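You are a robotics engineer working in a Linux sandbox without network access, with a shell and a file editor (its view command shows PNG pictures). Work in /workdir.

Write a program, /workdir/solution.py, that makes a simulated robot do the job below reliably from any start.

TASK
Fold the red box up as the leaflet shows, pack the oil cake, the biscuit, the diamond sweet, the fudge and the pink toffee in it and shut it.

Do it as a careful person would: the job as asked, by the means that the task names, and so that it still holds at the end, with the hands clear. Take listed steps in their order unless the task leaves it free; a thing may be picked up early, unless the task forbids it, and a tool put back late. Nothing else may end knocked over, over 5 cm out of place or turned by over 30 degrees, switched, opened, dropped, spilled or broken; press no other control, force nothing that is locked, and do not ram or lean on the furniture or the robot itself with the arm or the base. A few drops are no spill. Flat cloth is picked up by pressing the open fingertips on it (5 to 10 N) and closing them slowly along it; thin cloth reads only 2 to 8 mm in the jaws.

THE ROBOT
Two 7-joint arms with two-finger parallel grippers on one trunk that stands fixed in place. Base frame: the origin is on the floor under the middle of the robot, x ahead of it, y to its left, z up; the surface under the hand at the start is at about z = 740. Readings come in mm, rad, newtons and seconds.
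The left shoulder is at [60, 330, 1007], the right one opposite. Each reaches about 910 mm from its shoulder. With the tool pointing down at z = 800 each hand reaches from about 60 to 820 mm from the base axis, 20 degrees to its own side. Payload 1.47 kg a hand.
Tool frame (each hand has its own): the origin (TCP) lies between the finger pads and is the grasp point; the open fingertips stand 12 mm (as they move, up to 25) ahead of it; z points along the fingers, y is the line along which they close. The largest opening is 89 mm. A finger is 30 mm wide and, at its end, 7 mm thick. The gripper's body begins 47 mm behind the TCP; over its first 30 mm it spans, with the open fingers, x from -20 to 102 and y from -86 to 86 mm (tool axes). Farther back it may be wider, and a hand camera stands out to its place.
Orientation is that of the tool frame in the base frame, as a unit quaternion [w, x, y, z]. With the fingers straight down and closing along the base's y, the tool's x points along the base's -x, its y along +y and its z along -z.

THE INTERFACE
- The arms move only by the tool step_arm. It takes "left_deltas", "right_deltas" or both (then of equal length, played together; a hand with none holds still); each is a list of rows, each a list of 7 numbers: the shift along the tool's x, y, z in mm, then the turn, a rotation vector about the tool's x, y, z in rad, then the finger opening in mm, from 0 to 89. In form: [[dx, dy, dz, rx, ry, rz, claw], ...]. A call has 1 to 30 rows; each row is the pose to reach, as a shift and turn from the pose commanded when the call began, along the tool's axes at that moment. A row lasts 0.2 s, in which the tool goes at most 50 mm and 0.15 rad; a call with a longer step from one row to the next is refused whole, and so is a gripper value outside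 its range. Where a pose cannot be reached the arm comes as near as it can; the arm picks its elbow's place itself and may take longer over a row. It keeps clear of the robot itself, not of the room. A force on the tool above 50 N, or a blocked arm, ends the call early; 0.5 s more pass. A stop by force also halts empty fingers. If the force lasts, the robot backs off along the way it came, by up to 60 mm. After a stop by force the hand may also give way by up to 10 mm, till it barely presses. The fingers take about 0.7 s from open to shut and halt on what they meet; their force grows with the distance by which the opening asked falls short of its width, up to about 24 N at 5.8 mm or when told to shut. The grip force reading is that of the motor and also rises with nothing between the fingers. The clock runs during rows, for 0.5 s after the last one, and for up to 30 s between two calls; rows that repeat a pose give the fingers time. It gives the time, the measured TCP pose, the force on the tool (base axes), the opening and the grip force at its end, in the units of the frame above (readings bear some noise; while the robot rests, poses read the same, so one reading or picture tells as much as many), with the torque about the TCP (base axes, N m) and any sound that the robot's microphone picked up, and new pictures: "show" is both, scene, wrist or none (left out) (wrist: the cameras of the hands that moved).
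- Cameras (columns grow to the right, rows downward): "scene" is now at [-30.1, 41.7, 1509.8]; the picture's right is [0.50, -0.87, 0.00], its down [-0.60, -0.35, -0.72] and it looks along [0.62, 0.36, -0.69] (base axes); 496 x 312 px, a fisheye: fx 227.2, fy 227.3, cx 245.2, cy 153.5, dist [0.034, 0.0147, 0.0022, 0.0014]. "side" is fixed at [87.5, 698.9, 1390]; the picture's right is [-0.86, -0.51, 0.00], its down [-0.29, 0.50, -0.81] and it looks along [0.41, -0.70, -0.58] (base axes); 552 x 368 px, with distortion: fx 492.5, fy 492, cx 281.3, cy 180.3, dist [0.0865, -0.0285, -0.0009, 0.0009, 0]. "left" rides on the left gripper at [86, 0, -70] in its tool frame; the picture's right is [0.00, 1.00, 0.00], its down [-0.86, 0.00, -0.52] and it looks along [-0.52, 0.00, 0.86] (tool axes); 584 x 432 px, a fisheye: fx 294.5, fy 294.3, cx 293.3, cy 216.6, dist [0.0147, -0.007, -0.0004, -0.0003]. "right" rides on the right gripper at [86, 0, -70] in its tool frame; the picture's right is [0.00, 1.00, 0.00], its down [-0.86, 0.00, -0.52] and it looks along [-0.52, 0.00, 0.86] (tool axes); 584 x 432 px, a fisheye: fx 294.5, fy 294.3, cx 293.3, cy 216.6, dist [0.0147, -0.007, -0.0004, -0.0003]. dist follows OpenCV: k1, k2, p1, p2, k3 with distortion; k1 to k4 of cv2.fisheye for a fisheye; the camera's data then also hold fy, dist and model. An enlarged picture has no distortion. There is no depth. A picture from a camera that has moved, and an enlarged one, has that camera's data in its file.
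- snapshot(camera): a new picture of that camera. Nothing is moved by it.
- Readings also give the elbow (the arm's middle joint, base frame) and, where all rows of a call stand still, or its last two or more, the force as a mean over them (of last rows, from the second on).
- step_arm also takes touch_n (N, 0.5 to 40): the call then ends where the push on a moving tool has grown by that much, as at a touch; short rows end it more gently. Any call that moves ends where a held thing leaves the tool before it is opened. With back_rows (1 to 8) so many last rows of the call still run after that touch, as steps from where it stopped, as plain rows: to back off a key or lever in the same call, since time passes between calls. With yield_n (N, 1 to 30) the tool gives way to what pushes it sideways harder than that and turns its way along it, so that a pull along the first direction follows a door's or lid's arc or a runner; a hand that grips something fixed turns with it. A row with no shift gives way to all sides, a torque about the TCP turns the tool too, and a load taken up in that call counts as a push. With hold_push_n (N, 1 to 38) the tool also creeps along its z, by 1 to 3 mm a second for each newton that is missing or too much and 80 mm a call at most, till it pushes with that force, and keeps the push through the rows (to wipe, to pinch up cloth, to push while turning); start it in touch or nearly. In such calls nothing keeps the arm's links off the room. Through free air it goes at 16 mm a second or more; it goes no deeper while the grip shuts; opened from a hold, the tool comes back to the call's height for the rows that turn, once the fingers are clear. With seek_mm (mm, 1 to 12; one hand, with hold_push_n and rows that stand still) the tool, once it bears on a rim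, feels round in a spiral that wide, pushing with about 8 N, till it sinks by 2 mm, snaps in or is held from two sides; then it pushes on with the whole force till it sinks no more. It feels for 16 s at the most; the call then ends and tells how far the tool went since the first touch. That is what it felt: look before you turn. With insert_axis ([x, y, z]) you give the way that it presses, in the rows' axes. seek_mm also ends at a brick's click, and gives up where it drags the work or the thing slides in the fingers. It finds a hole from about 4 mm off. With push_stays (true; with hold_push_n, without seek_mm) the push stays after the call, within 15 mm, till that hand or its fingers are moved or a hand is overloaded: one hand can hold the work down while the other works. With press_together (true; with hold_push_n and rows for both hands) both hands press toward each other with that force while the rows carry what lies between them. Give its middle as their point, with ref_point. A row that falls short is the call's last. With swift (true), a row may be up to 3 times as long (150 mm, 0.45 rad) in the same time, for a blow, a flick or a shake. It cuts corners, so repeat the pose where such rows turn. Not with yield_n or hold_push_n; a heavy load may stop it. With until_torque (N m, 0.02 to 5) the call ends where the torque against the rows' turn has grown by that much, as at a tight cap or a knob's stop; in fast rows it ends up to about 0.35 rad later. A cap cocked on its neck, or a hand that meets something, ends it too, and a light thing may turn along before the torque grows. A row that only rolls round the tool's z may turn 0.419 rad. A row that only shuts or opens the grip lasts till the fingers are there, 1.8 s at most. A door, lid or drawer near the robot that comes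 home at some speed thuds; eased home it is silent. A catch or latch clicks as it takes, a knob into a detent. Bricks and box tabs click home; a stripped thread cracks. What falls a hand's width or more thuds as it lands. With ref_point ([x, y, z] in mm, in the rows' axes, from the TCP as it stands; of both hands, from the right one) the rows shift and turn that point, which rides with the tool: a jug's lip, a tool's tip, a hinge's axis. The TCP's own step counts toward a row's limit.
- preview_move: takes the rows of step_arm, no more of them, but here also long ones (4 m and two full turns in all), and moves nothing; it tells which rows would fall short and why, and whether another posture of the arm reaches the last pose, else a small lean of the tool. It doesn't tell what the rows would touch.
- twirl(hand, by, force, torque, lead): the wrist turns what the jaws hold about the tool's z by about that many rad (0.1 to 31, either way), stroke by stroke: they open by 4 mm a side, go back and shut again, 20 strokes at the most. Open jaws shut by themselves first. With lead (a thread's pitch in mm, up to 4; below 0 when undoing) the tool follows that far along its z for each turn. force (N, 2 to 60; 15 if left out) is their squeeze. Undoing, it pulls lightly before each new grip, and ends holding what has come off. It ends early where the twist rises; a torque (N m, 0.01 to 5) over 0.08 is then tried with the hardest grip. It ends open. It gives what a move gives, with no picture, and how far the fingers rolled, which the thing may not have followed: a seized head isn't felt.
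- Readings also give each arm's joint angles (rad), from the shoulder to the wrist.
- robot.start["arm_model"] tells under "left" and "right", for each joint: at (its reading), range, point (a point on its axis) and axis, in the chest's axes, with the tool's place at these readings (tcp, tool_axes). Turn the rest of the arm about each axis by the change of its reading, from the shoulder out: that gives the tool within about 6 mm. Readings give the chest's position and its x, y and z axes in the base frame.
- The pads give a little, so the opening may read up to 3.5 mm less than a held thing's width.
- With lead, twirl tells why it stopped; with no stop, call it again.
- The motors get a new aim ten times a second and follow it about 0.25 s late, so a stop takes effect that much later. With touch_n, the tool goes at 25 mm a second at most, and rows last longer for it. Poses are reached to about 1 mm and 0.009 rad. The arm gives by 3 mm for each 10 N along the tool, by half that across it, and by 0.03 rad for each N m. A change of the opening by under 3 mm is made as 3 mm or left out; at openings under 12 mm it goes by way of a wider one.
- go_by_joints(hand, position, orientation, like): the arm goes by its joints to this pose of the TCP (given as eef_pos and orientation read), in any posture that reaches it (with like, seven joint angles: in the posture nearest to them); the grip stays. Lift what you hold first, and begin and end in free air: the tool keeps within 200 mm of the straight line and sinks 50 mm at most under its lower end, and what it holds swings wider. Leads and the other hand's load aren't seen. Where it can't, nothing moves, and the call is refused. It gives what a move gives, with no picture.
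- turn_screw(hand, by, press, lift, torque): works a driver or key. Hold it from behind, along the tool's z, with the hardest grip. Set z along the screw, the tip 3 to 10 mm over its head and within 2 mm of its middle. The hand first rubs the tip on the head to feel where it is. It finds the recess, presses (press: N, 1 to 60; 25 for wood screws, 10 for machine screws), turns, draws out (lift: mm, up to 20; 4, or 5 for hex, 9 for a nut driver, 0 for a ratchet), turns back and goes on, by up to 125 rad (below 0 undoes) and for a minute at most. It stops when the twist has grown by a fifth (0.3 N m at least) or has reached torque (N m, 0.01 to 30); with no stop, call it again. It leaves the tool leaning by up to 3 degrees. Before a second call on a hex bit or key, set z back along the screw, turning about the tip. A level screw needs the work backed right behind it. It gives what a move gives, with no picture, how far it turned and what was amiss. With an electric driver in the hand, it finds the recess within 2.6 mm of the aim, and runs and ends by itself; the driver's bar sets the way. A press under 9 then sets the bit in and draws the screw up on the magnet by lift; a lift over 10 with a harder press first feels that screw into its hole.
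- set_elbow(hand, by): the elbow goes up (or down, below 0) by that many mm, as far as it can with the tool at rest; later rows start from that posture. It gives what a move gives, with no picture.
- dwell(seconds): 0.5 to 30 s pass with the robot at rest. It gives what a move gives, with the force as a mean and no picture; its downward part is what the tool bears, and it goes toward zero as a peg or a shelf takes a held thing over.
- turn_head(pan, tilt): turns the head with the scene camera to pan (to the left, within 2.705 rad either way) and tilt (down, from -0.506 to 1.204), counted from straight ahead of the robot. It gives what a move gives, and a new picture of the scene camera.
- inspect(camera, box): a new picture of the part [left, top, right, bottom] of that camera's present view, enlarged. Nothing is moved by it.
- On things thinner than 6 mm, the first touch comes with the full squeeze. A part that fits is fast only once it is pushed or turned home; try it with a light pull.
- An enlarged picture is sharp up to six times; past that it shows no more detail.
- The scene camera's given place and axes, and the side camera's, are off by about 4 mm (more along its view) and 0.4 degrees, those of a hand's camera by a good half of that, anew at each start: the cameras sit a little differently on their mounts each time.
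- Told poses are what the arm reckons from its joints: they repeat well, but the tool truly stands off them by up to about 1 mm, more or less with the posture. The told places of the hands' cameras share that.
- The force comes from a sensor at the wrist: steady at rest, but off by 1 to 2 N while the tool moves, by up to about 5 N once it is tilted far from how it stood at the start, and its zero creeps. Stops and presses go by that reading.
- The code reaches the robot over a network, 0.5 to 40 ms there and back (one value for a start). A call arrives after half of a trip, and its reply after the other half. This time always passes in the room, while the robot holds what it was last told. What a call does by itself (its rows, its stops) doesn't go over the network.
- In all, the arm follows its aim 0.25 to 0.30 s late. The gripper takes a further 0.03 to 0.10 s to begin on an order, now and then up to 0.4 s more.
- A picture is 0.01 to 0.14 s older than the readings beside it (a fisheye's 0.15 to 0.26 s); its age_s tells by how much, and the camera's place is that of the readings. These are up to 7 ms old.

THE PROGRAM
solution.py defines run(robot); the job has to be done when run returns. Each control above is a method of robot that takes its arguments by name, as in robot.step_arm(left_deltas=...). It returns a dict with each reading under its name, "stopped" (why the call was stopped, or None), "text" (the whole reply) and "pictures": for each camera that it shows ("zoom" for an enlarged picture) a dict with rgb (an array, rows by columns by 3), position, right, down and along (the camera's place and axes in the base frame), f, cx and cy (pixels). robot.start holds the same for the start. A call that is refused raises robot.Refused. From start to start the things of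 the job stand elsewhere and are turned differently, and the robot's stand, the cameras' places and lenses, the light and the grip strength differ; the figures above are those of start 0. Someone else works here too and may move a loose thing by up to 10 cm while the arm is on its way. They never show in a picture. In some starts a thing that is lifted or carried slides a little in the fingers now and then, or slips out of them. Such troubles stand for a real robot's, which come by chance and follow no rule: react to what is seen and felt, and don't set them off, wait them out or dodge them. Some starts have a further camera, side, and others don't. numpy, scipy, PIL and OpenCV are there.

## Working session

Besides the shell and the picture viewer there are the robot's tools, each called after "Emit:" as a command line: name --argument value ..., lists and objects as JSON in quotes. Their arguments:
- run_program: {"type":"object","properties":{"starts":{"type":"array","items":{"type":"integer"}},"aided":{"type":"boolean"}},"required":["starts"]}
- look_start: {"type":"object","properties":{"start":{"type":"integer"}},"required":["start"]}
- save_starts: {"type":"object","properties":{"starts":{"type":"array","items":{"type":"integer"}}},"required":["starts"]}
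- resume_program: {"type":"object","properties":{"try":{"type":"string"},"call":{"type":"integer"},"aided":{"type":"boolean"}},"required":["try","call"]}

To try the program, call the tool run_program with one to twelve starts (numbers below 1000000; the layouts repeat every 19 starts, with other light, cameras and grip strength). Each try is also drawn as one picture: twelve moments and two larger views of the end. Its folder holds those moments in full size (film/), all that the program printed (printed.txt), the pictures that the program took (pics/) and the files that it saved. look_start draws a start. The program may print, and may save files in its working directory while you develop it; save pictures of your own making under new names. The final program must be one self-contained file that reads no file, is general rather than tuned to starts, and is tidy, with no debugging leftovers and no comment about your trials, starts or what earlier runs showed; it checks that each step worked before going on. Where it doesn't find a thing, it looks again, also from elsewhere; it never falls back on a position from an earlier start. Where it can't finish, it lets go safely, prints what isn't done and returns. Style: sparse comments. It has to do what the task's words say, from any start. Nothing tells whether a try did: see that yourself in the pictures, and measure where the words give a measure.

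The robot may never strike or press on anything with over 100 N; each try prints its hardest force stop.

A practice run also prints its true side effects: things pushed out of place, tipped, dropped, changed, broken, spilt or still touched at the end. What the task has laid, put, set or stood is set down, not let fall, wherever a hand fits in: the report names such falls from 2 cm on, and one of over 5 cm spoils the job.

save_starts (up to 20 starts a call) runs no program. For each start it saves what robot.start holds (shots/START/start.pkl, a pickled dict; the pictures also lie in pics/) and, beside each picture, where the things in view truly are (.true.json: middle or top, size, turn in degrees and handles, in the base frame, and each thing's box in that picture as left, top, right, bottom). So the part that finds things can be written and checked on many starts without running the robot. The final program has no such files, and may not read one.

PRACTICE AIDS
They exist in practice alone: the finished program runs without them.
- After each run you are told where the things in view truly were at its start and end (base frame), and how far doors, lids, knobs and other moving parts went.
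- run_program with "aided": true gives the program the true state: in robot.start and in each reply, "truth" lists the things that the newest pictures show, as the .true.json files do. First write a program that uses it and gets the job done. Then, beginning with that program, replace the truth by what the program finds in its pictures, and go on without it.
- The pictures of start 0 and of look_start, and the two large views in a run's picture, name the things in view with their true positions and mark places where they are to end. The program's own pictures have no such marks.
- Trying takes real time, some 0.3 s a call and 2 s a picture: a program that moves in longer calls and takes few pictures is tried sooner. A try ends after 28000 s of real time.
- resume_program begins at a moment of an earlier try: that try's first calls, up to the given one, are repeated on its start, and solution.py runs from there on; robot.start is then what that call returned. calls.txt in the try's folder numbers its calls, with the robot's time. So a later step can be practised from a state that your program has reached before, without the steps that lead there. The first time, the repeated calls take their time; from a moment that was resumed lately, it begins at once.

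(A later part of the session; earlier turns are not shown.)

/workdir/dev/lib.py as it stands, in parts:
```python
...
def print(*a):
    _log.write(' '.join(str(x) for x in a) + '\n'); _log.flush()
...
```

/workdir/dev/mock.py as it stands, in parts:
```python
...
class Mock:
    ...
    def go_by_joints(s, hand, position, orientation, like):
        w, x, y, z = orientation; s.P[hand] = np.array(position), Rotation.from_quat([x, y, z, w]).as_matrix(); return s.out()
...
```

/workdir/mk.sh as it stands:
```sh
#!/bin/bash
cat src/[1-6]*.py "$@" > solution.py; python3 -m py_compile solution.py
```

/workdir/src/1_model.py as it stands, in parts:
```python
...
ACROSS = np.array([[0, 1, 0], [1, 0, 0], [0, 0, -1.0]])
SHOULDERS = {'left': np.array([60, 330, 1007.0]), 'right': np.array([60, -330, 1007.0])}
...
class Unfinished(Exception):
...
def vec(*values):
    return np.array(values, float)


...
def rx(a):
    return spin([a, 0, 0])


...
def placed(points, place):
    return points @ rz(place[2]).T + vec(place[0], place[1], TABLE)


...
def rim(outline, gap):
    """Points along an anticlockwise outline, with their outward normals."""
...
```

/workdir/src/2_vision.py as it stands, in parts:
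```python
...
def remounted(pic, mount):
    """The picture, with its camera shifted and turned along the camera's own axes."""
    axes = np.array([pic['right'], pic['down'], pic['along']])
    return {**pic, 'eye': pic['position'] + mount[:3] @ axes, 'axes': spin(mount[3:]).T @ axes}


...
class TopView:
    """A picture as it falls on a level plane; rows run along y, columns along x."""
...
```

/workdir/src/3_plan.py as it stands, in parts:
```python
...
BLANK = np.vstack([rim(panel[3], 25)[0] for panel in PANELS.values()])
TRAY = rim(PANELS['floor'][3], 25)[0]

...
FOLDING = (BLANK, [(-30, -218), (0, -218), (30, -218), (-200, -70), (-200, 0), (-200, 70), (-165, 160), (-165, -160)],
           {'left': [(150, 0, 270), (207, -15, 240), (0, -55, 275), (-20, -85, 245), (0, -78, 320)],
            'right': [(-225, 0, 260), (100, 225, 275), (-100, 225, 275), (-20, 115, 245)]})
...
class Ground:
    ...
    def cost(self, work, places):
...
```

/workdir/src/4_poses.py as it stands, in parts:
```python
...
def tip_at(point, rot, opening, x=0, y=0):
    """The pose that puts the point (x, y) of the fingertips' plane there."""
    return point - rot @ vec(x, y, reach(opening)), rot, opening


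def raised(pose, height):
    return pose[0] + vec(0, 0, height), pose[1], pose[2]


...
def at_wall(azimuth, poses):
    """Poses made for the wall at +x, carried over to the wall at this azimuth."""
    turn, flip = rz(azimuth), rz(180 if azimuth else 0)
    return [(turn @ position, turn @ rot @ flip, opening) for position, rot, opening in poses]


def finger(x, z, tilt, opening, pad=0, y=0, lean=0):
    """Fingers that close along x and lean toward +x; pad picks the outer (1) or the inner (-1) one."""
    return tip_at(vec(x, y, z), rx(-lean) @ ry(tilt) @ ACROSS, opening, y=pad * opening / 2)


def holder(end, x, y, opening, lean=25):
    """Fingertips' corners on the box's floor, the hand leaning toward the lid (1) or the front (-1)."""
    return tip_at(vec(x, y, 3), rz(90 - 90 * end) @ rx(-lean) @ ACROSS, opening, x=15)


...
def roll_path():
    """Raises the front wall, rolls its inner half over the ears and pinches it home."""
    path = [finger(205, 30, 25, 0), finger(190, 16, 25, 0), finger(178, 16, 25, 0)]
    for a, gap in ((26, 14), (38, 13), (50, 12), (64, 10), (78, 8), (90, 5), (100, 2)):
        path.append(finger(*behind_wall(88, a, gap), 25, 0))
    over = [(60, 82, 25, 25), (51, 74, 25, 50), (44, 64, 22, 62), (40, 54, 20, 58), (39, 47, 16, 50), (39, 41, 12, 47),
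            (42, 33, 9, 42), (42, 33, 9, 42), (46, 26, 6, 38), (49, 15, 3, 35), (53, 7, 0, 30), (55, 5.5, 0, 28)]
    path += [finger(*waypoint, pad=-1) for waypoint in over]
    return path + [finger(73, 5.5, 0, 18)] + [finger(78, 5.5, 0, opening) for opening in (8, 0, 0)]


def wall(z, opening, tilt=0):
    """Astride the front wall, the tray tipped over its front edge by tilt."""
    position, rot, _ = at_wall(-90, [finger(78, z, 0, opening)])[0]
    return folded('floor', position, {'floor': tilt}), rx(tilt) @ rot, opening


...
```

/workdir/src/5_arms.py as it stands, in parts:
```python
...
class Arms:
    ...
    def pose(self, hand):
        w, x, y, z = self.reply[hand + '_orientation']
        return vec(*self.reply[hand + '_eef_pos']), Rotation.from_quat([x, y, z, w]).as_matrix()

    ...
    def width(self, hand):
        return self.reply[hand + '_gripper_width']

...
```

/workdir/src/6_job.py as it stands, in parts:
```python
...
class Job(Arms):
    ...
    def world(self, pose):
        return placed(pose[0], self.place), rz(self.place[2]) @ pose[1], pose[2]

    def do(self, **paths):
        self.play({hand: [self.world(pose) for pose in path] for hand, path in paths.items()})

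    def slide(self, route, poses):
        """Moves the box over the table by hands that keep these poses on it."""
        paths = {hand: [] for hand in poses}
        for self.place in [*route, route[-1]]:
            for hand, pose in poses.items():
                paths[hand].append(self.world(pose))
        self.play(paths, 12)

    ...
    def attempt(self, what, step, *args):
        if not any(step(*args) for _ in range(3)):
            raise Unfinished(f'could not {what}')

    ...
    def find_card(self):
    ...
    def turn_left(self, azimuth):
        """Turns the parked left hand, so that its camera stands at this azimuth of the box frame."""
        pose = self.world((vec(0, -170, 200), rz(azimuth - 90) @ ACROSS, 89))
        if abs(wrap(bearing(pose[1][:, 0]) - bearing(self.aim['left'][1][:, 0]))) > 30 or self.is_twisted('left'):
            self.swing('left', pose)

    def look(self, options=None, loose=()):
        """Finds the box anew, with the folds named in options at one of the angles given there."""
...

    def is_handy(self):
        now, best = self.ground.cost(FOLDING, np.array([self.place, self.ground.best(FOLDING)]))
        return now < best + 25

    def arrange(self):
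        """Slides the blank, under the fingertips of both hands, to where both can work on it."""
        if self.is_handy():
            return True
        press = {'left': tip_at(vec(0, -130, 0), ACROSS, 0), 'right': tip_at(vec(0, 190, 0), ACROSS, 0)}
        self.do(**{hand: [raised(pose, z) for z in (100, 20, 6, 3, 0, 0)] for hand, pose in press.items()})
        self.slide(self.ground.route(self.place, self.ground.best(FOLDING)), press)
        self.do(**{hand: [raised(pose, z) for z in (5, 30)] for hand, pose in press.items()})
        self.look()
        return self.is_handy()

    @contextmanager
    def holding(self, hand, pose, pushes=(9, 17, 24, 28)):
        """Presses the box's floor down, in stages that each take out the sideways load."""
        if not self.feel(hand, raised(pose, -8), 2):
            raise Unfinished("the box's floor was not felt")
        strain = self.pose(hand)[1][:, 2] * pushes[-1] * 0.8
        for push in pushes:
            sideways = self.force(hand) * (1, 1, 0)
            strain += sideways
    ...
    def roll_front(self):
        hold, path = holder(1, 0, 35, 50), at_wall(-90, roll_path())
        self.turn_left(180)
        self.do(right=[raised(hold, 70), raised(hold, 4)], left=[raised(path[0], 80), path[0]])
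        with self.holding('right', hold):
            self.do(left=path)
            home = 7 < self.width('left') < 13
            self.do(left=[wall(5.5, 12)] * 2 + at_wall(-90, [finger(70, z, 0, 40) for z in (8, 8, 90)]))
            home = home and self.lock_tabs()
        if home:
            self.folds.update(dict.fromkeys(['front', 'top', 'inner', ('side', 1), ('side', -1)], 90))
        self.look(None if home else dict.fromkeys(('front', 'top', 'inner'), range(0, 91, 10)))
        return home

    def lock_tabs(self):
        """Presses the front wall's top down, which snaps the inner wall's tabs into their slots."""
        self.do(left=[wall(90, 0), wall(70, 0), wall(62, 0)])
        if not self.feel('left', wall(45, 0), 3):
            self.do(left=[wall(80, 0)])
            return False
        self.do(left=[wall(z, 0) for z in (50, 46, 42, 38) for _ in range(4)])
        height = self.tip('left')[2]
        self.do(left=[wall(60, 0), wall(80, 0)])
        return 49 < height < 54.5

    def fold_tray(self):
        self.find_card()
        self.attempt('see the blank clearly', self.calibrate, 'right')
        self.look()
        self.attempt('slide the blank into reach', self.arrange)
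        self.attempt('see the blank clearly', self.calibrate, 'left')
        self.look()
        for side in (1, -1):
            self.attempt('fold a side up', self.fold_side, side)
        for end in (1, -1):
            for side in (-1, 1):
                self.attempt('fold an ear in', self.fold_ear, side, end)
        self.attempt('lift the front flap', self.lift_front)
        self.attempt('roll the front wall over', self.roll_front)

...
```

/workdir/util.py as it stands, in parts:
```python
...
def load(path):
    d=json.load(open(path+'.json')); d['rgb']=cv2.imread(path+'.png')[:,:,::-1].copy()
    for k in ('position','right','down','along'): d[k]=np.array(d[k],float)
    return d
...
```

Emit:
run_program --starts '[1]' --aided true

```text
start 1: the program ran to its end; ended at 42 s after 17 calls; force stops 1, the hardest at 50 N; side effects: none; picture: runs/052_start1/film.png
truly, at the start (base frame, mm): red box middle [466.0, -104.0, 741.0], turned -91.0 degrees; oil cake middle [642.0, 264.0, 762.0], turned 102.0 degrees; red box inside top [468.0, -104.0, 743.0], turned -91.0 degrees; biscuit middle [617.0, 185.0, 756.0], turned 102.0 degrees; diamond sweet middle [562.0, 247.0, 756.0], turned 110.0 degrees; fudge middle [536.0, 168.0, 758.0], turned -174.0 degrees; pink toffee middle [482.0, 230.0, 757.0], turned 95.0 degrees; red box back wall middle [573.0, -106.0, 741.0], turned to -0.0 degrees (shut 90.0, open 0.0); red box left back ear middle [574.0, 1.0, 741.0], turned to 0.0 degrees (shut 90.0, open 0.0); red box left side middle [468.0, 3.0, 741.0], turned to -0.0 degrees (shut 90.0, open 0.0); cotton wick middle [445.0, 352.0, 757.0], turned 90.0 degrees; cotton wick middle [395.0, 352.0, 757.0], turned 90.0 degrees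; cotton wick middle [495.0, 352.0, 757.0], turned 90.0 degrees; red box right back ear middle [570.0, -212.0, 741.0], turned to 0.0 degrees (shut 90.0, open 0.0); red box right side middle [464.0, -210.0, 741.0], turned to -0.0 degrees (shut 90.0, open 0.0); red box lid middle [674.0, -108.0, 741.0], turned to 0.0 degrees (shut 90.0, open 0.0)
truly, at the end (base frame, mm): red box middle [474.0, -108.0, 742.0], turned -103.0 degrees; oil cake middle [642.0, 264.0, 762.0], turned 102.0 degrees; red box inside top [476.0, -108.0, 743.0], turned -103.0 degrees; biscuit middle [617.0, 185.0, 756.0], turned 102.0 degrees; diamond sweet middle [562.0, 247.0, 756.0], turned 110.0 degrees; fudge middle [536.0, 168.0, 758.0], turned -174.0 degrees; pink toffee middle [482.0, 230.0, 757.0], turned 95.0 degrees; red box right back ear middle [555.0, -235.0, 742.0], turned to 0.0 degrees (shut 90.0, open 0.0); red box left front ear middle [393.0, 19.0, 742.0], turned to 0.1 degrees (shut 90.0, open 0.0); red box right lid wing middle [660.0, -248.0, 742.0], turned to -0.0 degrees (shut 90.0, open 0.0); red box inner wall middle [315.0, -73.0, 741.0], turned to 0.0 degrees (shut 90.0, open 0.0); red box wall top middle [343.0, -79.0, 742.0], turned to -0.0 degrees (shut 90.0, open 0.0); red box front wall middle [370.0, -85.0, 742.0], turned to 0.0 degrees (shut 90.0, open 0.0); red box back wall middle [579.0, -131.0, 742.0], turned to -0.0 degrees (shut 90.0, open 0.0); red box lid middle [678.0, -153.0, 742.0], turned to 0.0 degrees (shut 90.0, open 0.0); red box right side middle [451.0, -212.0, 742.0], turned to 0.0 degrees (shut 90.0, open 0.0)
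truly, parts that move: red box back wall turns from 90 (shut) to 0 (open) degrees: -0 at the start, -0.1 to -0 on the way, -0 at the end; red box left back ear turns from 90 (shut) to 0 (open) degrees: 0 at the start, 0 to 0 on the way, 0 at the end; red box left side turns from 90 (shut) to 0 (open) degrees: -0 at the start, -0 to -0 on the way, -0 at the end; red box right back ear turns from 90 (shut) to 0 (open) degrees: 0 at the start, -0.2 to 0 on the way, 0 at the end; red box right side turns from 90 (shut) to 0 (open) degrees: -0 at the start, -0.1 to -0 on the way, 0 at the end; red box lid turns from 90 (shut) to 0 (open) degrees: 0 at the start, 0 to 0.1 on the way, 0 at the end; red box front wall turns from 90 (shut) to 0 (open) degrees: -0 at the start, -0 to -0 on the way, 0 at the end; red box left lid wing turns from 90 (shut) to 0 (open) degrees: 0 at the start, 0 to 0 on the way, 0 at the end
(0.3, 4, 0) miss [8. 1. 3.] Fz [ 0.3 -0.1] [0.1 6.2] z [0.8 2.6]
(0.3, 4, 0) miss [ 8. -4. -8.] Fz [0.5 0.4] [3.3 8.5] z [1.6 3. ]
```

```bash
cd /workdir && tail -22 runs/052_start1/log.txt | cut -c1-330 | grep -v "^  "; grep -E "^\[(1[0-7])\]" runs/052_start1/log.txt | cut -c1-300 | tail -4
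```

```text
[11] 28.9 run  |l F=[0.1 0.1 0.5] w=19.4 |r F=[0.  0.  0.4] w=0.0
[12] 33.9 run  |l F=[ 0.2 -0.2  0.6] w=19.4 |r F=[ 2.  -2.3  8.4] w=0.0 <red box [468.0, -129.0, 742.0] -115.0 0>
[13] 38.6 run  |l F=[-1.   1.9  3.3] w=20.2 |r F=[ 1.4 -2.1  8.5] w=0.0 <red box [475.0, -108.0, 742.0] -103.0 0>
[14] 40.0 run  |l F=[-0.1 -0.2  0.3] w=19.4 |r F=[-0.1  0.3 -0.3] w=0.0
[15]  picture<truth snapshot
[16]  picture<truth snapshot
[17] 41.9 run  |l F=[ 0.1 -0.1  0.3] w=19.4 |r F=[-0.4  0.6  0.5] w=0.0 STOP stopped in row 7 (right hand): the force on the tool passed its limit at 50 N (the readings are from after the stop); the commanded pose is now the measured one ODD stops so far: 1, the hardest at 50 N
Traceback (most recent call last):
<run_path>.Unfinished: a move was stopped (stopped in row 7 (right hand): the force on the tool passed its limit at 50 N (the readings are from after the stop); the commanded pose is now the measured one)

real 77
[14] 40.0 run  |l F=[-0.1 -0.2  0.3] w=19.4 |r F=[-0.1  0.3 -0.3] w=0.0
[15]  picture<truth snapshot
[16]  picture<truth snapshot
[17] 41.9 run  |l F=[ 0.1 -0.1  0.3] w=19.4 |r F=[-0.4  0.6  0.5] w=0.0 STOP stopped in row 7 (right hand): the force on the tool passed its limit at 50 N (the readings are from after the stop); the commanded pose is now the measured one ODD stops so far: 1, the hardest at 50 N
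```

View /workdir/runs/052_start1/film.png

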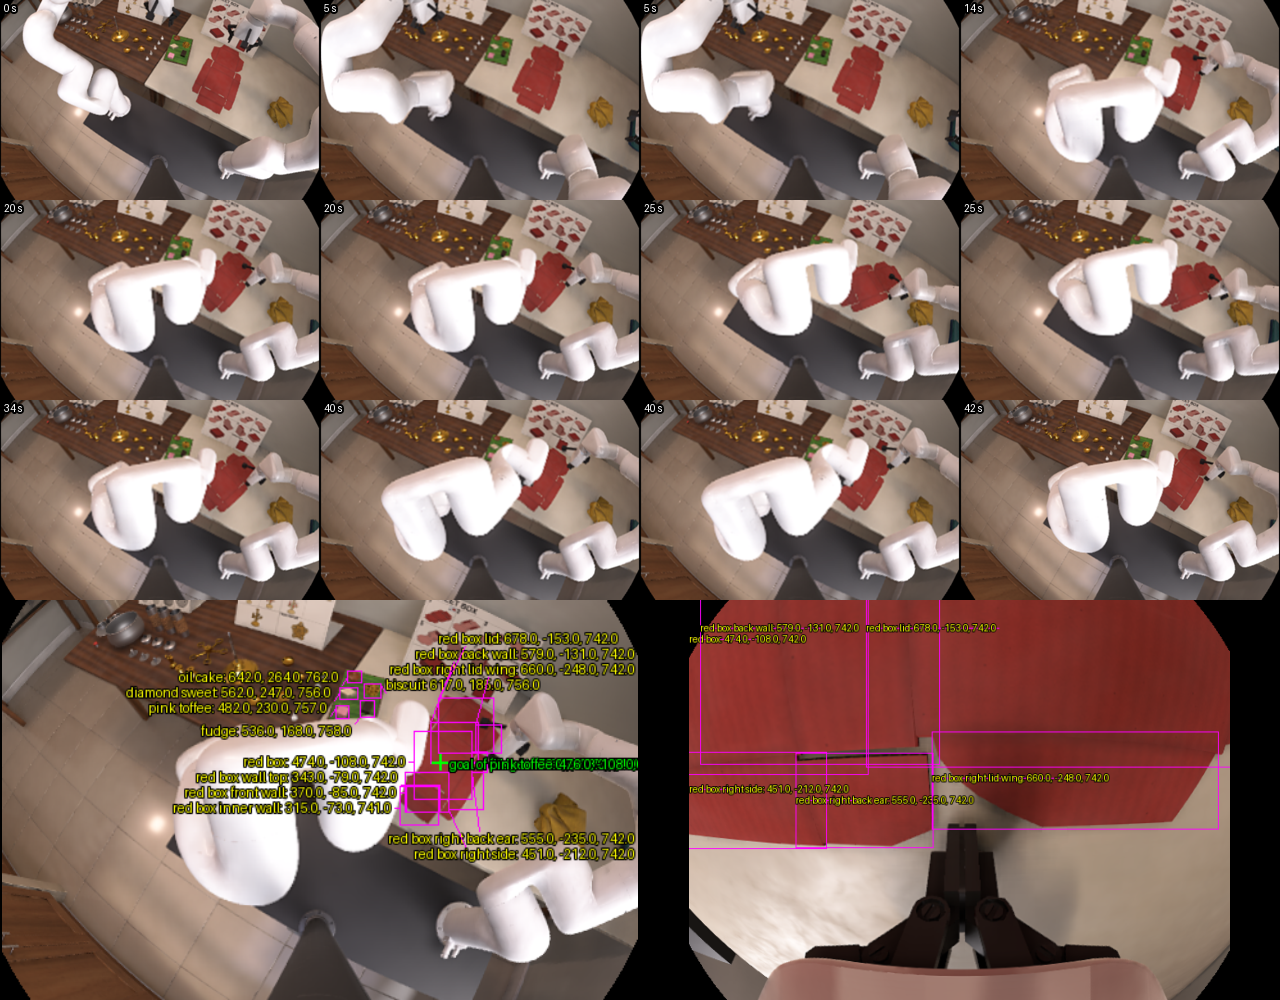

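```bash
cd /workdir && python3 - <<'E'
p='src/6_job.py'; s=open(p).read()
a=s.index("    def is_handy(self):"); b=s.index("    @contextmanager")
s=s[:a]+'''    def arrange(self):
        """Strokes the blank along with both hands' fingertips, to where both hands can work on it."""
        press = {'left': tip_at(vec(0, -100, 0), rx(12) @ ACROSS, 0, x=-15), 'right': tip_at(vec(0, 190, 0), ACROSS, 0)}
        spots, goal = np.array([pose[0] for pose in press.values()]), self.ground.best(FOLDING)
        for _ in range(14):
            now, best = self.ground.cost(FOLDING, np.array([self.place, goal]))
            if now < best + 20:
                return
            start, route = self.place, self.ground.route(self.place, goal)
            travel = [np.linalg.norm(placed(spots, place) - placed(spots, start), axis=1).max() for place in route]
            route = route[:max(2, np.searchsorted(np.maximum.accumulate(travel), 100))]
            self.do(**{hand: [raised(pose, z) for z in (40, 15, 7, 4, 2, 0)] for hand, pose in press.items()})
            self.slide(start + (route - start) * OVERSTROKE, press)
            self.do(**{hand: [raised(pose, z) for z in (5, 30)] for hand, pose in press.items()})
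            self.place = start + (route[-1] - start) * 0.9
            self.look()
        raise Unfinished('could not slide the blank into reach')

'''+s[b:]
s=s.replace("        self.attempt('slide the blank into reach', self.arrange)\n","        self.arrange()\n")
open(p,'w').write(s)
p='src/3_plan.py'; s=open(p).read()
s=s.replace("TRAY = rim(","OVERSTROKE = 1.5  # fingertips grip the card no better than the table does, so it lags behind them\nTRAY = rim(")
open(p,'w').write(s)
E
cat > dev/t2.py <<'E'


def run(robot):
    self = Job(robot)
    self.find_card()
    self.attempt('see the blank clearly', self.calibrate, 'right')
    self.look()
    print(self.place, self.ground.best(FOLDING))
    self.arrange()
    print(self.place)
E
./mk.sh dev/t2.py dev/spy.py
```

```text
(no output)
```

Emit:
run_program --starts '[17,7]' --aided true

```text
start 17: the program ran to its end; ended at 74 s after 39 calls; force stops 0; side effects: none; picture: runs/053_start17/film.png
truly, at the start (base frame, mm): red box middle [381.0, -150.0, 741.0], turned -83.0 degrees; oil cake middle [380.0, 39.0, 762.0], turned -72.0 degrees; red box inside top [383.0, -149.0, 743.0], turned -83.0 degrees; biscuit middle [396.0, 120.0, 756.0], turned -72.0 degrees; diamond sweet middle [458.0, 65.0, 756.0], turned -64.0 degrees; fudge middle [474.0, 146.0, 758.0], turned 12.0 degrees; pink toffee middle [535.0, 90.0, 757.0], turned -79.0 degrees; red box back wall middle [487.0, -136.0, 741.0], turned to -0.0 degrees (shut 90.0, open 0.0); cotton wick middle [445.0, 252.0, 757.0], turned 90.0 degrees; cotton wick middle [395.0, 252.0, 757.0], turned 90.0 degrees; cotton wick middle [495.0, 252.0, 757.0], turned 90.0 degrees; leaf-lined board middle [446.0, 99.0, 744.0],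 turned -72.0 degrees; red box left back ear middle [472.0, -30.0, 741.0], turned to 0.0 degrees (shut 90.0, open 0.0); red box left side middle [367.0, -44.0, 741.0], turned to 0.0 degrees (shut 90.0, open 0.0); red box right back ear middle [500.0, -241.0, 741.0], turned to 0.0 degrees (shut 90.0, open 0.0); red box right side middle [395.0, -255.0, 741.0], turned to -0.0 degrees (shut 90.0, open 0.0)
truly, at the end (base frame, mm): red box middle [455.0, -236.0, 742.0], turned -178.0 degrees; oil cake middle [380.0, 39.0, 762.0], turned -72.0 degrees; red box inside top [455.0, -237.0, 743.0], turned -178.0 degrees; biscuit middle [396.0, 120.0, 756.0], turned -72.0 degrees; diamond sweet middle [458.0, 65.0, 756.0], turned -64.0 degrees; fudge middle [474.0, 146.0, 758.0], turned 12.0 degrees; pink toffee middle [535.0, 90.0, 757.0], turned -79.0 degrees; red box inner wall middle [450.0, -72.0, 742.0], turned to 0.0 degrees (shut 90.0, open 0.0); red box lid middle [462.0, -444.0, 741.0], turned to 0.0 degrees (shut 90.0, open 0.0); red box wall top middle [451.0, -100.0, 742.0], turned to 0.4 degrees (shut 90.0, open 0.0); red box front wall middle [452.0, -129.0, 741.0], turned to 0.0 degrees (shut 90.0, open 0.0); red box back wall middle [459.0, -342.0, 742.0], turned to -0.0 degrees (shut 90.0, open 0.0); red box right lid wing middle [366.0, -450.0, 742.0], turned to 0.2 degrees (shut 90.0, open 0.0); red box left lid wing middle [559.0, -444.0, 742.0], turned to 0.3 degrees (shut 90.0, open 0.0); red box lid flap middle [466.0, -540.0, 742.0], turned to 0.4 degrees (shut 90.0, open 0.0); red box right front ear middle [345.0, -132.0, 742.0], turned to 0.1 degrees (shut 90.0, open 0.0)
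truly, parts that move: red box back wall turns from 90 (shut) to 0 (open) degrees: -0 at the start, -0 to -0 on the way, -0 at the end; red box left back ear turns from 90 (shut) to 0 (open) degrees: 0 at the start, 0 to 0 on the way, 0 at the end; red box left side turns from 90 (shut) to 0 (open) degrees: 0 at the start, 0 to 0 on the way, 0 at the end; red box right back ear turns from 90 (shut) to 0 (open) degrees: 0 at the start, 0 to 0 on the way, 0 at the end; red box right side turns from 90 (shut) to 0 (open) degrees: -0 at the start, -0 to -0 on the way, -0 at the end; red box lid turns from 90 (shut) to 0 (open) degrees: 0 at the start, 0 to 0 on the way, 0 at the end; red box front wall turns from 90 (shut) to 0 (open) degrees: -0 at the start, -0 to -0 on the way, 0 at the end; red box left lid wing turns from 90 (shut) to 0 (open) degrees: 0 at the start, 0 to 0.3 on the way, 0.3 at the end
[ 378.9 -149.   277.2] [ 450. -228.  180.]
[ 454.6 -234.6  181.8]

start 7: the program ran to its end; ended at 32 s after 19 calls; force stops 0; side effects: none; picture: runs/053_start7/film.png
truly, at the start (base frame, mm): red box middle [514.0, -292.0, 741.0], turned 173.0 degrees; oil cake middle [599.0, 124.0, 762.0], turned 109.0 degrees; red box inside top [514.0, -294.0, 743.0], turned 173.0 degrees; biscuit middle [584.0, 43.0, 756.0], turned 109.0 degrees; diamond sweet middle [521.0, 97.0, 756.0], turned 117.0 degrees; fudge middle [506.0, 16.0, 758.0], turned -167.0 degrees; pink toffee middle [444.0, 70.0, 757.0], turned 102.0 degrees; red box left side middle [620.0, -305.0, 741.0], turned to -0.0 degrees (shut 90.0, open 0.0); red box front wall middle [526.0, -186.0, 741.0], turned to -0.0 degrees (shut 90.0, open 0.0); red box left front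 ear middle [632.0, -198.0, 741.0], turned to -0.0 degrees (shut 90.0, open 0.0); red box wall top middle [529.0, -158.0, 741.0], turned to -0.0 degrees (shut 90.0, open 0.0); red box inner wall middle [533.0, -130.0, 741.0], turned to 0.0 degrees (shut 90.0, open 0.0); red box back wall middle [502.0, -399.0, 741.0], turned to -0.0 degrees (shut 90.0, open 0.0); red box right side middle [408.0, -280.0, 741.0], turned to -0.0 degrees (shut 90.0, open 0.0); red box left back ear middle [608.0, -410.0, 741.0], turned to 0.0 degrees (shut 90.0, open 0.0); red box right front ear middle [420.0, -174.0, 741.0], turned to -0.0 degrees (shut 90.0, open 0.0)
truly, at the end (base frame, mm): red box middle [450.0, -275.0, 742.0], turned 179.0 degrees; oil cake middle [599.0, 124.0, 762.0], turned 109.0 degrees; red box inside top [450.0, -277.0, 743.0], turned 179.0 degrees; biscuit middle [584.0, 43.0, 756.0], turned 109.0 degrees; diamond sweet middle [521.0, 97.0, 756.0], turned 117.0 degrees; fudge middle [506.0, 16.0, 758.0], turned -167.0 degrees; pink toffee middle [444.0, 70.0, 757.0], turned 102.0 degrees; red box lid middle [447.0, -484.0, 741.0], turned to 0.0 degrees (shut 90.0, open 0.0); red box inner wall middle [452.0, -112.0, 742.0], turned to 0.0 degrees (shut 90.0, open 0.0); red box wall top middle [452.0, -140.0, 742.0], turned to 0.1 degrees (shut 90.0, open 0.0); red box front wall middle [451.0, -169.0, 742.0], turned to -0.0 degrees (shut 90.0, open 0.0); red box left lid wing middle [543.0, -488.0, 742.0], turned to 0.2 degrees (shut 90.0, open 0.0); red box back wall middle [448.0, -382.0, 742.0], turned to -0.0 degrees (shut 90.0, open 0.0); red box lid flap middle [445.0, -580.0, 742.0], turned to 0.1 degrees (shut 90.0, open 0.0); red box right lid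 wing middle [351.0, -485.0, 742.0], turned to 0.1 degrees (shut 90.0, open 0.0); red box left front ear middle [558.0, -169.0, 742.0], turned to 0.1 degrees (shut 90.0, open 0.0)
truly, parts that move: red box left side turns from 90 (shut) to 0 (open) degrees: -0 at the start, -0 to -0 on the way, -0 at the end; red box front wall turns from 90 (shut) to 0 (open) degrees: -0 at the start, -0 to -0 on the way, -0 at the end; red box left front ear turns from 90 (shut) to 0 (open) degrees: -0 at the start, -0 to 0.1 on the way, 0.1 at the end; red box wall top turns from 90 (shut) to 0 (open) degrees: -0 at the start, -0 to 0.1 on the way, 0.1 at the end; red box inner wall turns from 90 (shut) to 0 (open) degrees: 0 at the start, 0 to 0 on the way, 0 at the end; red box back wall turns from 90 (shut) to 0 (open) degrees: -0 at the start, -0.1 to -0 on the way, -0 at the end; red box right side turns from 90 (shut) to 0 (open) degrees: -0 at the start, -0 to -0 on the way, -0 at the end; red box left back ear turns from 90 (shut) to 0 (open) degrees: 0 at the start, 0 to 0 on the way, 0 at the end
[ 513.8 -292.7  173.2] [ 450. -276.  180.]
[ 449.1 -275.8  178.9]
```

```bash
cd /workdir && for s in 17 7; do echo -- $s; grep -E "ERR|STOP|find_card|look  " runs/053_start$s/log.txt | cut -c1-230; done
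```

```text
-- 17
[3] 5.8 find_card<run turn_head
[4]  picture<find_card snapshot
[13] 23.1 park<look  |l F=[ 0.4 -0.1 -0.3] w=88.9 |r F=[-0.1  0.2 -0.2] w=88.9
   == look  -> None [ 378.9 -149.   277.2] err=[-1.3 -2.   0.2]  [0.76]
[18] 35.9 park<look  |l F=[-0.4 -0.3  0.2] w=88.9 |r F=[ 0.1 -0.2  0. ] w=88.9
   == look  -> None [ 407.  -177.7  259.6] err=[ 0.1 -2.1 -0.4]  [0.85]
[23] 44.8 park<look  |l F=[-0.6 -1.   0.5] w=88.9 |r F=[ 0.  -0.5  0.2] w=88.9
   == look  -> None [ 434.5 -206.9  239.7] err=[-0.2 -1.9 -0.3]  [0.96]
[28] 54.1 park<look  |l F=[-0.2 -1.   0.3] w=88.9 |r F=[-0.  -0.3  0. ] w=88.9
   == look  -> None [ 458.2 -227.   215. ] err=[ 0.1 -1.2 -0. ]  [1.0]
[33] 64.6 park<look  |l F=[ 0.1 -0.9  0.1] w=88.9 |r F=[ 0.2 -0.1  0.2] w=88.9
   == look  -> None [ 460.6 -212.7  191.9] err=[ 0.1 -1.3 -0.1]  [1.0]
[38] 74.2 park<look  |l F=[ 0.1 -0.9  0.3] w=88.9 |r F=[ 0.2 -0.2 -0. ] w=88.9
   == look  -> None [ 454.6 -234.6  181.8] err=[ 0.4 -1.4 -0.2]  [1.0]
-- 7
[3] 6.0 find_card<run turn_head
[4]  picture<find_card snapshot
[13] 22.3 park<look  |l F=[-0.7  0.4  0.1] w=88.7 |r F=[ 0.1 -0.1 -0. ] w=88.7
   == look  -> None [ 513.8 -292.7  173.2] err=[0.1 0.7 0.2]  [1.0]
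[18] 32.1 park<look  |l F=[ 0.1 -0.6  0.2] w=88.7 |r F=[ 0.2 -0.1  0.3] w=88.7
   == look  -> None [ 449.1 -275.8  178.9] err=[ 0.9  0.8 -0.1]  [1.0]
```

```bash
cd /workdir && sed -n 134,137p runs/045_start7/calls.txt | cut -c1-150; cat > dev/state.py <<'E'
"""python3 dev/state.py RUN CALL -> source of resumed(robot) with the job's state at that call"""
import pickle, sys, numpy as np
d = [e for e in pickle.load(open(f'/workdir/runs/{sys.argv[1]}/data.pkl', 'rb')) if e['n'] <= int(sys.argv[2]) + 1][-1]
print(f'''

def resumed(robot):
    self = Job(robot)
    self.place, self.folds = vec(*{np.round(d['place'], 1).tolist()}), {({k: round(float(v)) for k, v in d['folds'].items()})}
    self.mounts = {{k: np.array(v) for k, v in {({k: np.round(v, 3).tolist() for k, v in d['mounts'].items()})}.items()}}
    for hand in SHOULDERS:
        p, R = self.pose(hand); x, y, z, w = Rotation.from_matrix(R).as_quat().tolist()
        self.reply = robot.go_by_joints(hand=hand, position=(p + (0, 0, 20)).tolist(), orientation=[w, x, y, z], like=list(self.reply[hand + '_joint angles']))
        self.aim[hand] = (p + (0, 0, 20), R, 89)
    return self
''')
E
python3 dev/state.py 045_start7 135 > dev/st.py; cat > dev/t3.py <<'E'

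def run(robot):
    self = resumed(robot); self.look({'front': range(0, 41, 10)}, ['front'])
    hold, path = holder(1, 0, 35, 50), at_wall(-90, roll_path())
    self.turn_left(180)
    self.do(right=[raised(hold, 70), raised(hold, 4)], left=[raised(path[0], 80), path[0]])
    def W(x, z, o): return at_wall(-90, [finger(x, z, 0, o)])[0]
    with self.holding('right', hold):
        self.do(left=path[:-6]); self.do(left=path[-6:-4]); self.do(left=path[-4:-3]);  self.do(left=path[-3:]); self.do(left=path[-1:] * 3)
        self.do(left=[W(78, 9, 0)] * 3)
        self.do(left=[W(82, 9, 0)] * 3)
        self.do(left=[W(82, 12, 0)] * 3)
        self.do(left=[W(78, 9, 0)] * 3)
E
./mk.sh dev/st.py dev/t3.py dev/spy.py
```

```text
134 266.6 s step_arm
135 268.9 s step_arm
136 269.0 s snapshot
137 271.2 s step_arm
```

Emit:
resume_program --try "045_start7" --call 135 --aided true

```text
start 7: the program ran to its end; ended at 301 s after 23 calls; force stops 0; side effects: sweet box front is still touched; sweet box inner is still touched; picture: runs/054_start7/film.png
truly, at the start (base frame, mm): red box middle [514.0, -292.0, 741.0], turned 173.0 degrees; oil cake middle [599.0, 124.0, 762.0], turned 109.0 degrees; red box inside top [514.0, -294.0, 743.0], turned 173.0 degrees; biscuit middle [584.0, 43.0, 756.0], turned 109.0 degrees; diamond sweet middle [521.0, 97.0, 756.0], turned 117.0 degrees; fudge middle [506.0, 16.0, 758.0], turned -167.0 degrees; pink toffee middle [444.0, 70.0, 757.0], turned 102.0 degrees; red box left side middle [620.0, -305.0, 741.0], turned to -0.0 degrees (shut 90.0, open 0.0); red box front wall middle [526.0, -186.0, 741.0], turned to -0.0 degrees (shut 90.0, open 0.0); red box left front ear middle [632.0, -198.0,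 741.0], turned to -0.0 degrees (shut 90.0, open 0.0); red box wall top middle [529.0, -158.0, 741.0], turned to -0.0 degrees (shut 90.0, open 0.0); red box inner wall middle [533.0, -130.0, 741.0], turned to 0.0 degrees (shut 90.0, open 0.0); red box back wall middle [502.0, -399.0, 741.0], turned to -0.0 degrees (shut 90.0, open 0.0); red box right side middle [408.0, -280.0, 741.0], turned to -0.0 degrees (shut 90.0, open 0.0); red box left back ear middle [608.0, -410.0, 741.0], turned to 0.0 degrees (shut 90.0, open 0.0); red box right front ear middle [420.0, -174.0, 741.0], turned to -0.0 degrees (shut 90.0, open 0.0)
truly, at the end (base frame, mm): red box middle [448.0, -292.0, 742.0], turned -178.0 degrees; oil cake middle [599.0, 124.0, 762.0], turned 109.0 degrees; red box inside top [448.0, -294.0, 743.0], turned -178.0 degrees; biscuit middle [584.0, 43.0, 756.0], turned 109.0 degrees; diamond sweet middle [521.0, 97.0, 756.0], turned 117.0 degrees; fudge middle [506.0, 16.0, 758.0], turned -167.0 degrees; pink toffee middle [444.0, 70.0, 757.0], turned 102.0 degrees; red box inner wall middle [444.0, -217.0, 769.0], turned to 108.0 degrees (shut 90.0, open 0.0); red box front wall middle [444.0, -211.0, 767.0], turned to 89.9 degrees (shut 90.0, open 0.0); red box wall top middle [444.0, -214.0, 793.0], turned to 72.2 degrees (shut 90.0, open 0.0); red box left front ear middle [496.0, -212.0, 766.0], turned to 89.6 degrees (shut 90.0, open 0.0); red box right front ear middle [392.0, -216.0, 767.0], turned to 89.6 degrees (shut 90.0, open 0.0); red box right back ear middle [398.0, -376.0, 767.0], turned to 83.4 degrees (shut 90.0, open 0.0); red box left back ear middle [505.0, -372.0, 766.0], turned to 82.0 degrees (shut 90.0, open 0.0); red box right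 side middle [366.0, -296.0, 767.0], turned to 90.1 degrees (shut 90.0, open 0.0); red box left side middle [529.0, -289.0, 767.0], turned to 90.5 degrees (shut 90.0, open 0.0)
truly, parts that move: red box left side turns from 90 (shut) to 0 (open) degrees: -0 at the start, -0 to 150.2 on the way, 90.5 at the end; red box front wall turns from 90 (shut) to 0 (open) degrees: -0 at the start, -0 to 90.5 on the way, 89.9 at the end; red box left front ear turns from 90 (shut) to 0 (open) degrees: -0 at the start, -42 to 149.5 on the way, 89.6 at the end; red box wall top turns from 90 (shut) to 0 (open) degrees: -0 at the start, -0 to 98.1 on the way, 72.2 at the end; red box inner wall turns from 90 (shut) to 0 (open) degrees: 0 at the start, 0 to 109 on the way, 108 at the end; red box back wall turns from 90 (shut) to 0 (open) degrees: -0 at the start, -0.1 to 0.3 on the way, -0.1 at the end; red box right side turns from 90 (shut) to 0 (open) degrees: -0 at the start, -0 to 146.8 on the way, 90.1 at the end; red box left back ear turns from 90 (shut) to 0 (open) degrees: 0 at the start, -41.9 to 150.7 on the way, 82 at the end
```

```bash
cd /workdir && cat > L <<'E'
#!/bin/bash
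# ./L run pattern : print matching log lines
cut -c1-${W:-200} runs/$1*/log.txt | grep -E "${2:-.}"
E
chmod +x L; ./L 054
```

```text
[1] 269.8 resumed go_by_joints |l F=[0.  0.3 0.2] w=88.4 q=[ 67  25 -22  87  10  70  46] IW=3 WT=6 RBE=84 LBE=82 RFE=82 LFE=82 FW=22
[2] 270.6 resumed go_by_joints |r F=[ 0.3 -0.2  0.3] w=88.7 q=[-47  -8  24 127   4  61  63]
[3] 272.0 park<look  |l F=[ 0.   0.2 -0.2] w=88.4 |r F=[0.2 0.1 0.1] w=88.7
[4]  picture<look snapshot
   == look  -> None [ 447.8 -291.   182.4] err=[ 0.2  1.  -0.6] {'front': 23} [0.92]
[5] 274.1 run  |l F=[ 0.1 -0.2  0.4] w=0.0 |r F=[ 0.5 -0.1  0.1] w=49.7 RS=84 LS=85
[6] 275.5 touch<holding  |r F=[ 0.5 -0.1  0.6] w=49.7
[7] 277.0 holding<run  |r F=[3.1 1.6 9.4] w=50.4 gf=2.0
[8] 278.6 holding<run  |r F=[ 1.6 -0.3 18.4] w=51.1 gf=4.1
[9] 280.1 holding<run  |r F=[ 2.1  1.9 25.3] w=52.4 gf=7.1
[10] 281.7 holding<run  |r F=[ 1.8 -0.5 30.4] w=53.3 gf=8.6
[11] 287.0 run  |l F=[-1.4  1.   0.3] w=35.6 gf=2.8 left-tool WT=98 IW=40 FW=90 RFE=92 LFE=92 RS=90
[12] 287.9 run  |l F=[ 1.3 -3.8  7.2] w=36.0 gf=4.1
[13] 289.3 run  |l F=[-0.7 -1.7  2.7] w=29.2 gf=5.4 left-tool IW=56
[14] 290.6 run  |l F=[ 0.8 -3.2  3.8] w=29.5 gf=3.5
[15] 291.5 run  |l F=[ 1.7 -3.5  4.3] w=23.9 gf=13.5 IW=70 WT=91
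[16] 292.8 run  |l F=[ 2.5 -8.   9.3] w=10.4 IW=109 WT=69
[17] 293.9 run  |l F=[ 1.3 -6.2  7.2] w=9.2
[18] 295.1 run  |l F=[-1.1 -2.7  2.2] w=9.2
[19] 296.3 run  |l F=[-4.7  4.7 -2.6] w=9.2
[20] 297.4 run  |l F=[-4.1  5.1 -5. ] w=9.2
[21] 298.6 run  |l F=[ 0.7 -4.8  1. ] w=9.2 WT=72
[22] 299.8 holding<run  |r F=[ 0.7 -0.3 -0.4] w=49.7 left-tool
[23] 300.8 holding<run  |r F=[ 0.2 -0.1  0.6] w=49.7 LS=90
real 68
```

```bash
cd /workdir && cat > dev/t3.py <<'E'

def run(robot):
    self = Job(robot); self.place = vec(447.4, -290.4, 182.5)
    def W(x, z, o): return at_wall(-90, [finger(x, z, 0, o)])[0]
    self.aim['left'] = self.world(W(78, 5.5, 0))
    self.do(left=[W(78, 5.5, 0)] * 3)
    self.do(left=[W(78, 9, 0)] * 3)
    self.do(left=[W(82, 9, 0)] * 3)
    self.do(left=[W(82, 12, 0)] * 3)
    self.do(left=[W(78, 9, 0)] * 3)
E
./mk.sh dev/t3.py dev/spy.py
```

```text
(no output)
```

Emit:
resume_program --try "045_start7" --call 143 --aided true

```text
start 7: the program ran to its end; ended at 291 s after 5 calls; force stops 0; side effects: sweet box is still touched; sweet box front is still touched; sweet box inner is still touched; picture: runs/055_start7/film.png
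truly, at the start (base frame, mm): red box middle [514.0, -292.0, 741.0], turned 173.0 degrees; oil cake middle [599.0, 124.0, 762.0], turned 109.0 degrees; red box inside top [514.0, -294.0, 743.0], turned 173.0 degrees; biscuit middle [584.0, 43.0, 756.0], turned 109.0 degrees; diamond sweet middle [521.0, 97.0, 756.0], turned 117.0 degrees; fudge middle [506.0, 16.0, 758.0], turned -167.0 degrees; pink toffee middle [444.0, 70.0, 757.0], turned 102.0 degrees; red box left side middle [620.0, -305.0, 741.0], turned to -0.0 degrees (shut 90.0, open 0.0); red box front wall middle [526.0, -186.0, 741.0], turned to -0.0 degrees (shut 90.0, open 0.0); red box left front ear middle [632.0, -198.0, 741.0], turned to -0.0 degrees (shut 90.0, open 0.0); red box wall top middle [529.0, -158.0, 741.0], turned to -0.0 degrees (shut 90.0, open 0.0); red box inner wall middle [533.0, -130.0, 741.0], turned to 0.0 degrees (shut 90.0, open 0.0); red box back wall middle [502.0, -399.0, 741.0], turned to -0.0 degrees (shut 90.0, open 0.0); red box right side middle [408.0, -280.0, 741.0], turned to -0.0 degrees (shut 90.0, open 0.0); red box left back ear middle [608.0, -410.0, 741.0], turned to 0.0 degrees (shut 90.0, open 0.0); red box right front ear middle [420.0, -174.0, 741.0], turned to -0.0 degrees (shut 90.0, open 0.0)
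truly, at the end (base frame, mm): red box middle [448.0, -289.0, 741.0], turned -177.0 degrees; red box inside top [448.0, -291.0, 743.0], turned -177.0 degrees; diamond sweet middle [521.0, 97.0, 756.0], turned 117.0 degrees; fudge middle [506.0, 16.0, 758.0], turned -167.0 degrees; pink toffee middle [444.0, 70.0, 757.0], turned 102.0 degrees; red box inner wall middle [444.0, -214.0, 769.0], turned to 108.9 degrees (shut 90.0, open 0.0); red box front wall middle [444.0, -208.0, 767.0], turned to 89.9 degrees (shut 90.0, open 0.0); red box wall top middle [444.0, -211.0, 793.0], turned to 71.2 degrees (shut 90.0, open 0.0); red box right front ear middle [392.0, -214.0, 766.0], turned to 89.6 degrees (shut 90.0, open 0.0); red box left front ear middle [496.0, -208.0, 766.0], turned to 89.6 degrees (shut 90.0, open 0.0); red box right back ear middle [399.0, -373.0, 766.0], turned to 83.4 degrees (shut 90.0, open 0.0); red box left back ear middle [506.0, -368.0, 766.0], turned to 82.0 degrees (shut 90.0, open 0.0); red box back wall middle [454.0, -396.0, 741.0], turned to 0.2 degrees (shut 90.0, open 0.0); red box right side middle [367.0, -293.0, 767.0], turned to 90.2 degrees (shut 90.0, open 0.0); red box left side middle [529.0, -285.0, 767.0], turned to 90.5 degrees (shut 90.0, open 0.0); red box lid middle [459.0, -497.0, 742.0], turned to -0.2 degrees (shut 90.0, open 0.0)
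truly, parts that move: red box left side turns from 90 (shut) to 0 (open) degrees: -0 at the start, -0 to 90.5 on the way, 90.5 at the end; red box front wall turns from 90 (shut) to 0 (open) degrees: -0 at the start, -0 to 89.9 on the way, 89.9 at the end; red box left front ear turns from 90 (shut) to 0 (open) degrees: -0 at the start, -0 to 89.6 on the way, 89.6 at the end; red box wall top turns from 90 (shut) to 0 (open) degrees: -0 at the start, -0 to 80 on the way, 71.2 at the end; red box inner wall turns from 90 (shut) to 0 (open) degrees: 0 at the start, 0 to 109.4 on the way, 108.9 at the end; red box back wall turns from 90 (shut) to 0 (open) degrees: -0 at the start, -0 to 0.2 on the way, 0.2 at the end; red box right side turns from 90 (shut) to 0 (open) degrees: -0 at the start, -0 to 90.3 on the way, 90.2 at the end; red box left back ear turns from 90 (shut) to 0 (open) degrees: 0 at the start, 0 to 82 on the way, 82 at the end
```

```bash
cd /workdir && ./L 055
```

```text
[1] 285.8 run  |l F=[-1.3  2.9  6.9] w=18.4 gf=22.8 IW=88 FW=89 WT=79 RFE=90 LFE=90 RBE=83 LBE=82 RS=90 LS=90
[2] 287.0 run  |l F=[-1.7  3.6  2.5] w=15.7 gf=16.4 IW=97 WT=74
[3] 288.7 run  |l F=[-3.   7.   1.3] w=9.5 IW=109 WT=71
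[4] 289.8 run  |l F=[-4.1  8.4 -1.8] w=9.5
[5] 291.0 run  |l F=[ 0.4 -1.6  4.6] w=9.5
real 10
```

```bash
cd /workdir && python3 - <<'E'
p='src/4_poses.py'; s=open(p).read()
s=s.replace("""    return path + [finger(73, 5.5, 0, 18)] + [finger(78, 5.5, 0, opening) for opening in (8, 0, 0)]
""","""    return path + [finger(73, 5.5, 0, 18), finger(78, 6, 0, 8), finger(79, 7.5, 0, 0)]
""")
s=s.replace("def wall(z, opening, tilt=0):","def wall(z, opening, tilt=0, out=0):").replace("[finger(78, z, 0, opening)])[0]","[finger(78 + out, z, 0, opening)])[0]")
open(p,'w').write(s)
p='src/6_job.py'; s=open(p).read()
s=s.replace("""            home = 7 < self.width('left') < 13
            self.do(left=[wall(5.5, 12)] * 2 + at_wall(-90, [finger(70, z, 0, 40) for z in (8, 8, 90)]))
""","""            home = any(self.pinch_home(out) for out in (4, 6, 8))
            self.do(left=[wall(8, 12)] * 2 + [wall(z, 40, out=-8) for z in (8, 8, 90)])
""")
s=s.replace("""    def lock_tabs(self):""",'''    def pinch_home(self, out):
        """Lifts the inner wall a little as the jaws close on it, for its tabs scrape over the floor."""
        self.do(left=[wall(9, 0, out=2)] * 2 + [wall(11, 0, out=out)] * 3 + [wall(8, 0, out=1)] * 2)
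        return 7 < self.width('left') < 13

    def lock_tabs(self):''')
open(p,'w').write(s)
E
cat > dev/sw.py <<'E'
"""pictures of sweets with truth"""
import pickle, json, glob, numpy as np, sys, os
src = ''.join(open(f).read() for f in sorted(glob.glob('/workdir/src/[1-6]*.py')))
exec(src)
NAMES = ['oil cake', 'biscuit', 'diamond sweet', 'fudge', 'pink toffee']
def tdict(t):
    t = t if isinstance(t, (list, dict)) else []
    return t if isinstance(t, dict) else {x['name']: x for x in t}
def load():
    out = []
    for f in sorted(glob.glob('/workdir/runs/042_start10*/data.pkl')):
        for i, (tag, pic, truth, poses) in enumerate(pickle.load(open(f, 'rb'))):
            if i >= 6: out.append((f.split('/')[-2][4:] + ' ' + str(tag), remounted(pic, np.zeros(6)), tdict(truth)))
    for d in sorted(glob.glob('/workdir/shots/*')):
        st = pickle.load(open(d + '/start.pkl', 'rb'))
        for cam in ('left', 'right'):
            t = json.load(open(glob.glob(f'{d}/pics/*{cam}.true.json')[0])); t = t if isinstance(t, list) else t['things']
            t = tdict(t)
            if sum(n in t for n in NAMES) >= 4: out.append((os.path.basename(d) + ' ' + cam, remounted(st['pictures'][cam], np.zeros(6)), t))
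    return out
E
python3 - <<'E'
import sys; sys.path.insert(0,'/workdir/dev')
from sw import *
D=load(); print(len(D), [d[0] for d in D if not d[0].startswith('start')], [d[0] for d in D[:18]])
print(D[0][2].get('leaf-lined board'), D[0][2].get('diamond sweet'))
ims=[]
seen=set()
for tag,pic,T in D:
    k=tag.split()[0]
    if k in seen or not all(n in T for n in NAMES): continue
    seen.add(k)
    c=np.mean([T[n]['centre'][:2] for n in NAMES],0)
    v=TopView(pic,c,140,1.2,25); im=np.uint8(v.rgb).copy(); cv2.putText(im,tag[:14],(2,12),0,.45,(255,255,0),1); ims.append(im)
while len(ims)%6: ims.append(ims[0]*0)
cv2.imwrite('/workdir/v/a.png',np.vstack([np.hstack(ims[i:i+6]) for i in range(0,len(ims),6)])[...,::-1])
E
```

```text
134 ['0 left', '0 right', '1 left', '1 right', '10 left', '10 right', '11 left', '11 right', '12 left', '12 right', '13 left', '13 right', '14 left', '14 right', '15 left', '15 right', '16 left', '16 right', '17 left', '17 right', '18 left', '18 right', '2 left', '2 right', '3 left', '3 right', '4 left', '4 right', '5 left', '5 right', '6 left', '6 right', '7 left', '7 right', '8 left', '8 right', '9 left', '9 right'] ['start100 board', 'start100 over oil cake', 'start100 carry oil cake', 'start100 put oil cake', 'start100 over biscuit', 'start100 carry biscuit', 'start100 put biscuit', 'start100 over diamond sweet', 'start100 carry diamond sweet', 'start100 put diamond sweet', 'start100 over fudge', 'start100 carry fudge', 'start100 put fudge', 'start100 over pink toffee', 'start100 carry pink toffee', 'start100 put pink toffee', 'start101 board', 'start101 over oil cake']
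{'name': 'leaf-lined board', 'centre': [583.0, 222.0, 744.0], 'size': [150.0, 240.0, 8.0], 'yaw': -90.0, 'tilt': 0, 'foot_top_z': [740.0, 748.0]} {'name': 'diamond sweet', 'centre': [584.0, 186.0, 756.0], 'size': [58.0, 38.0, 17.0], 'yaw': -82.0, 'tilt': 0, 'foot_top_z': [748.0, 765.0]}
```

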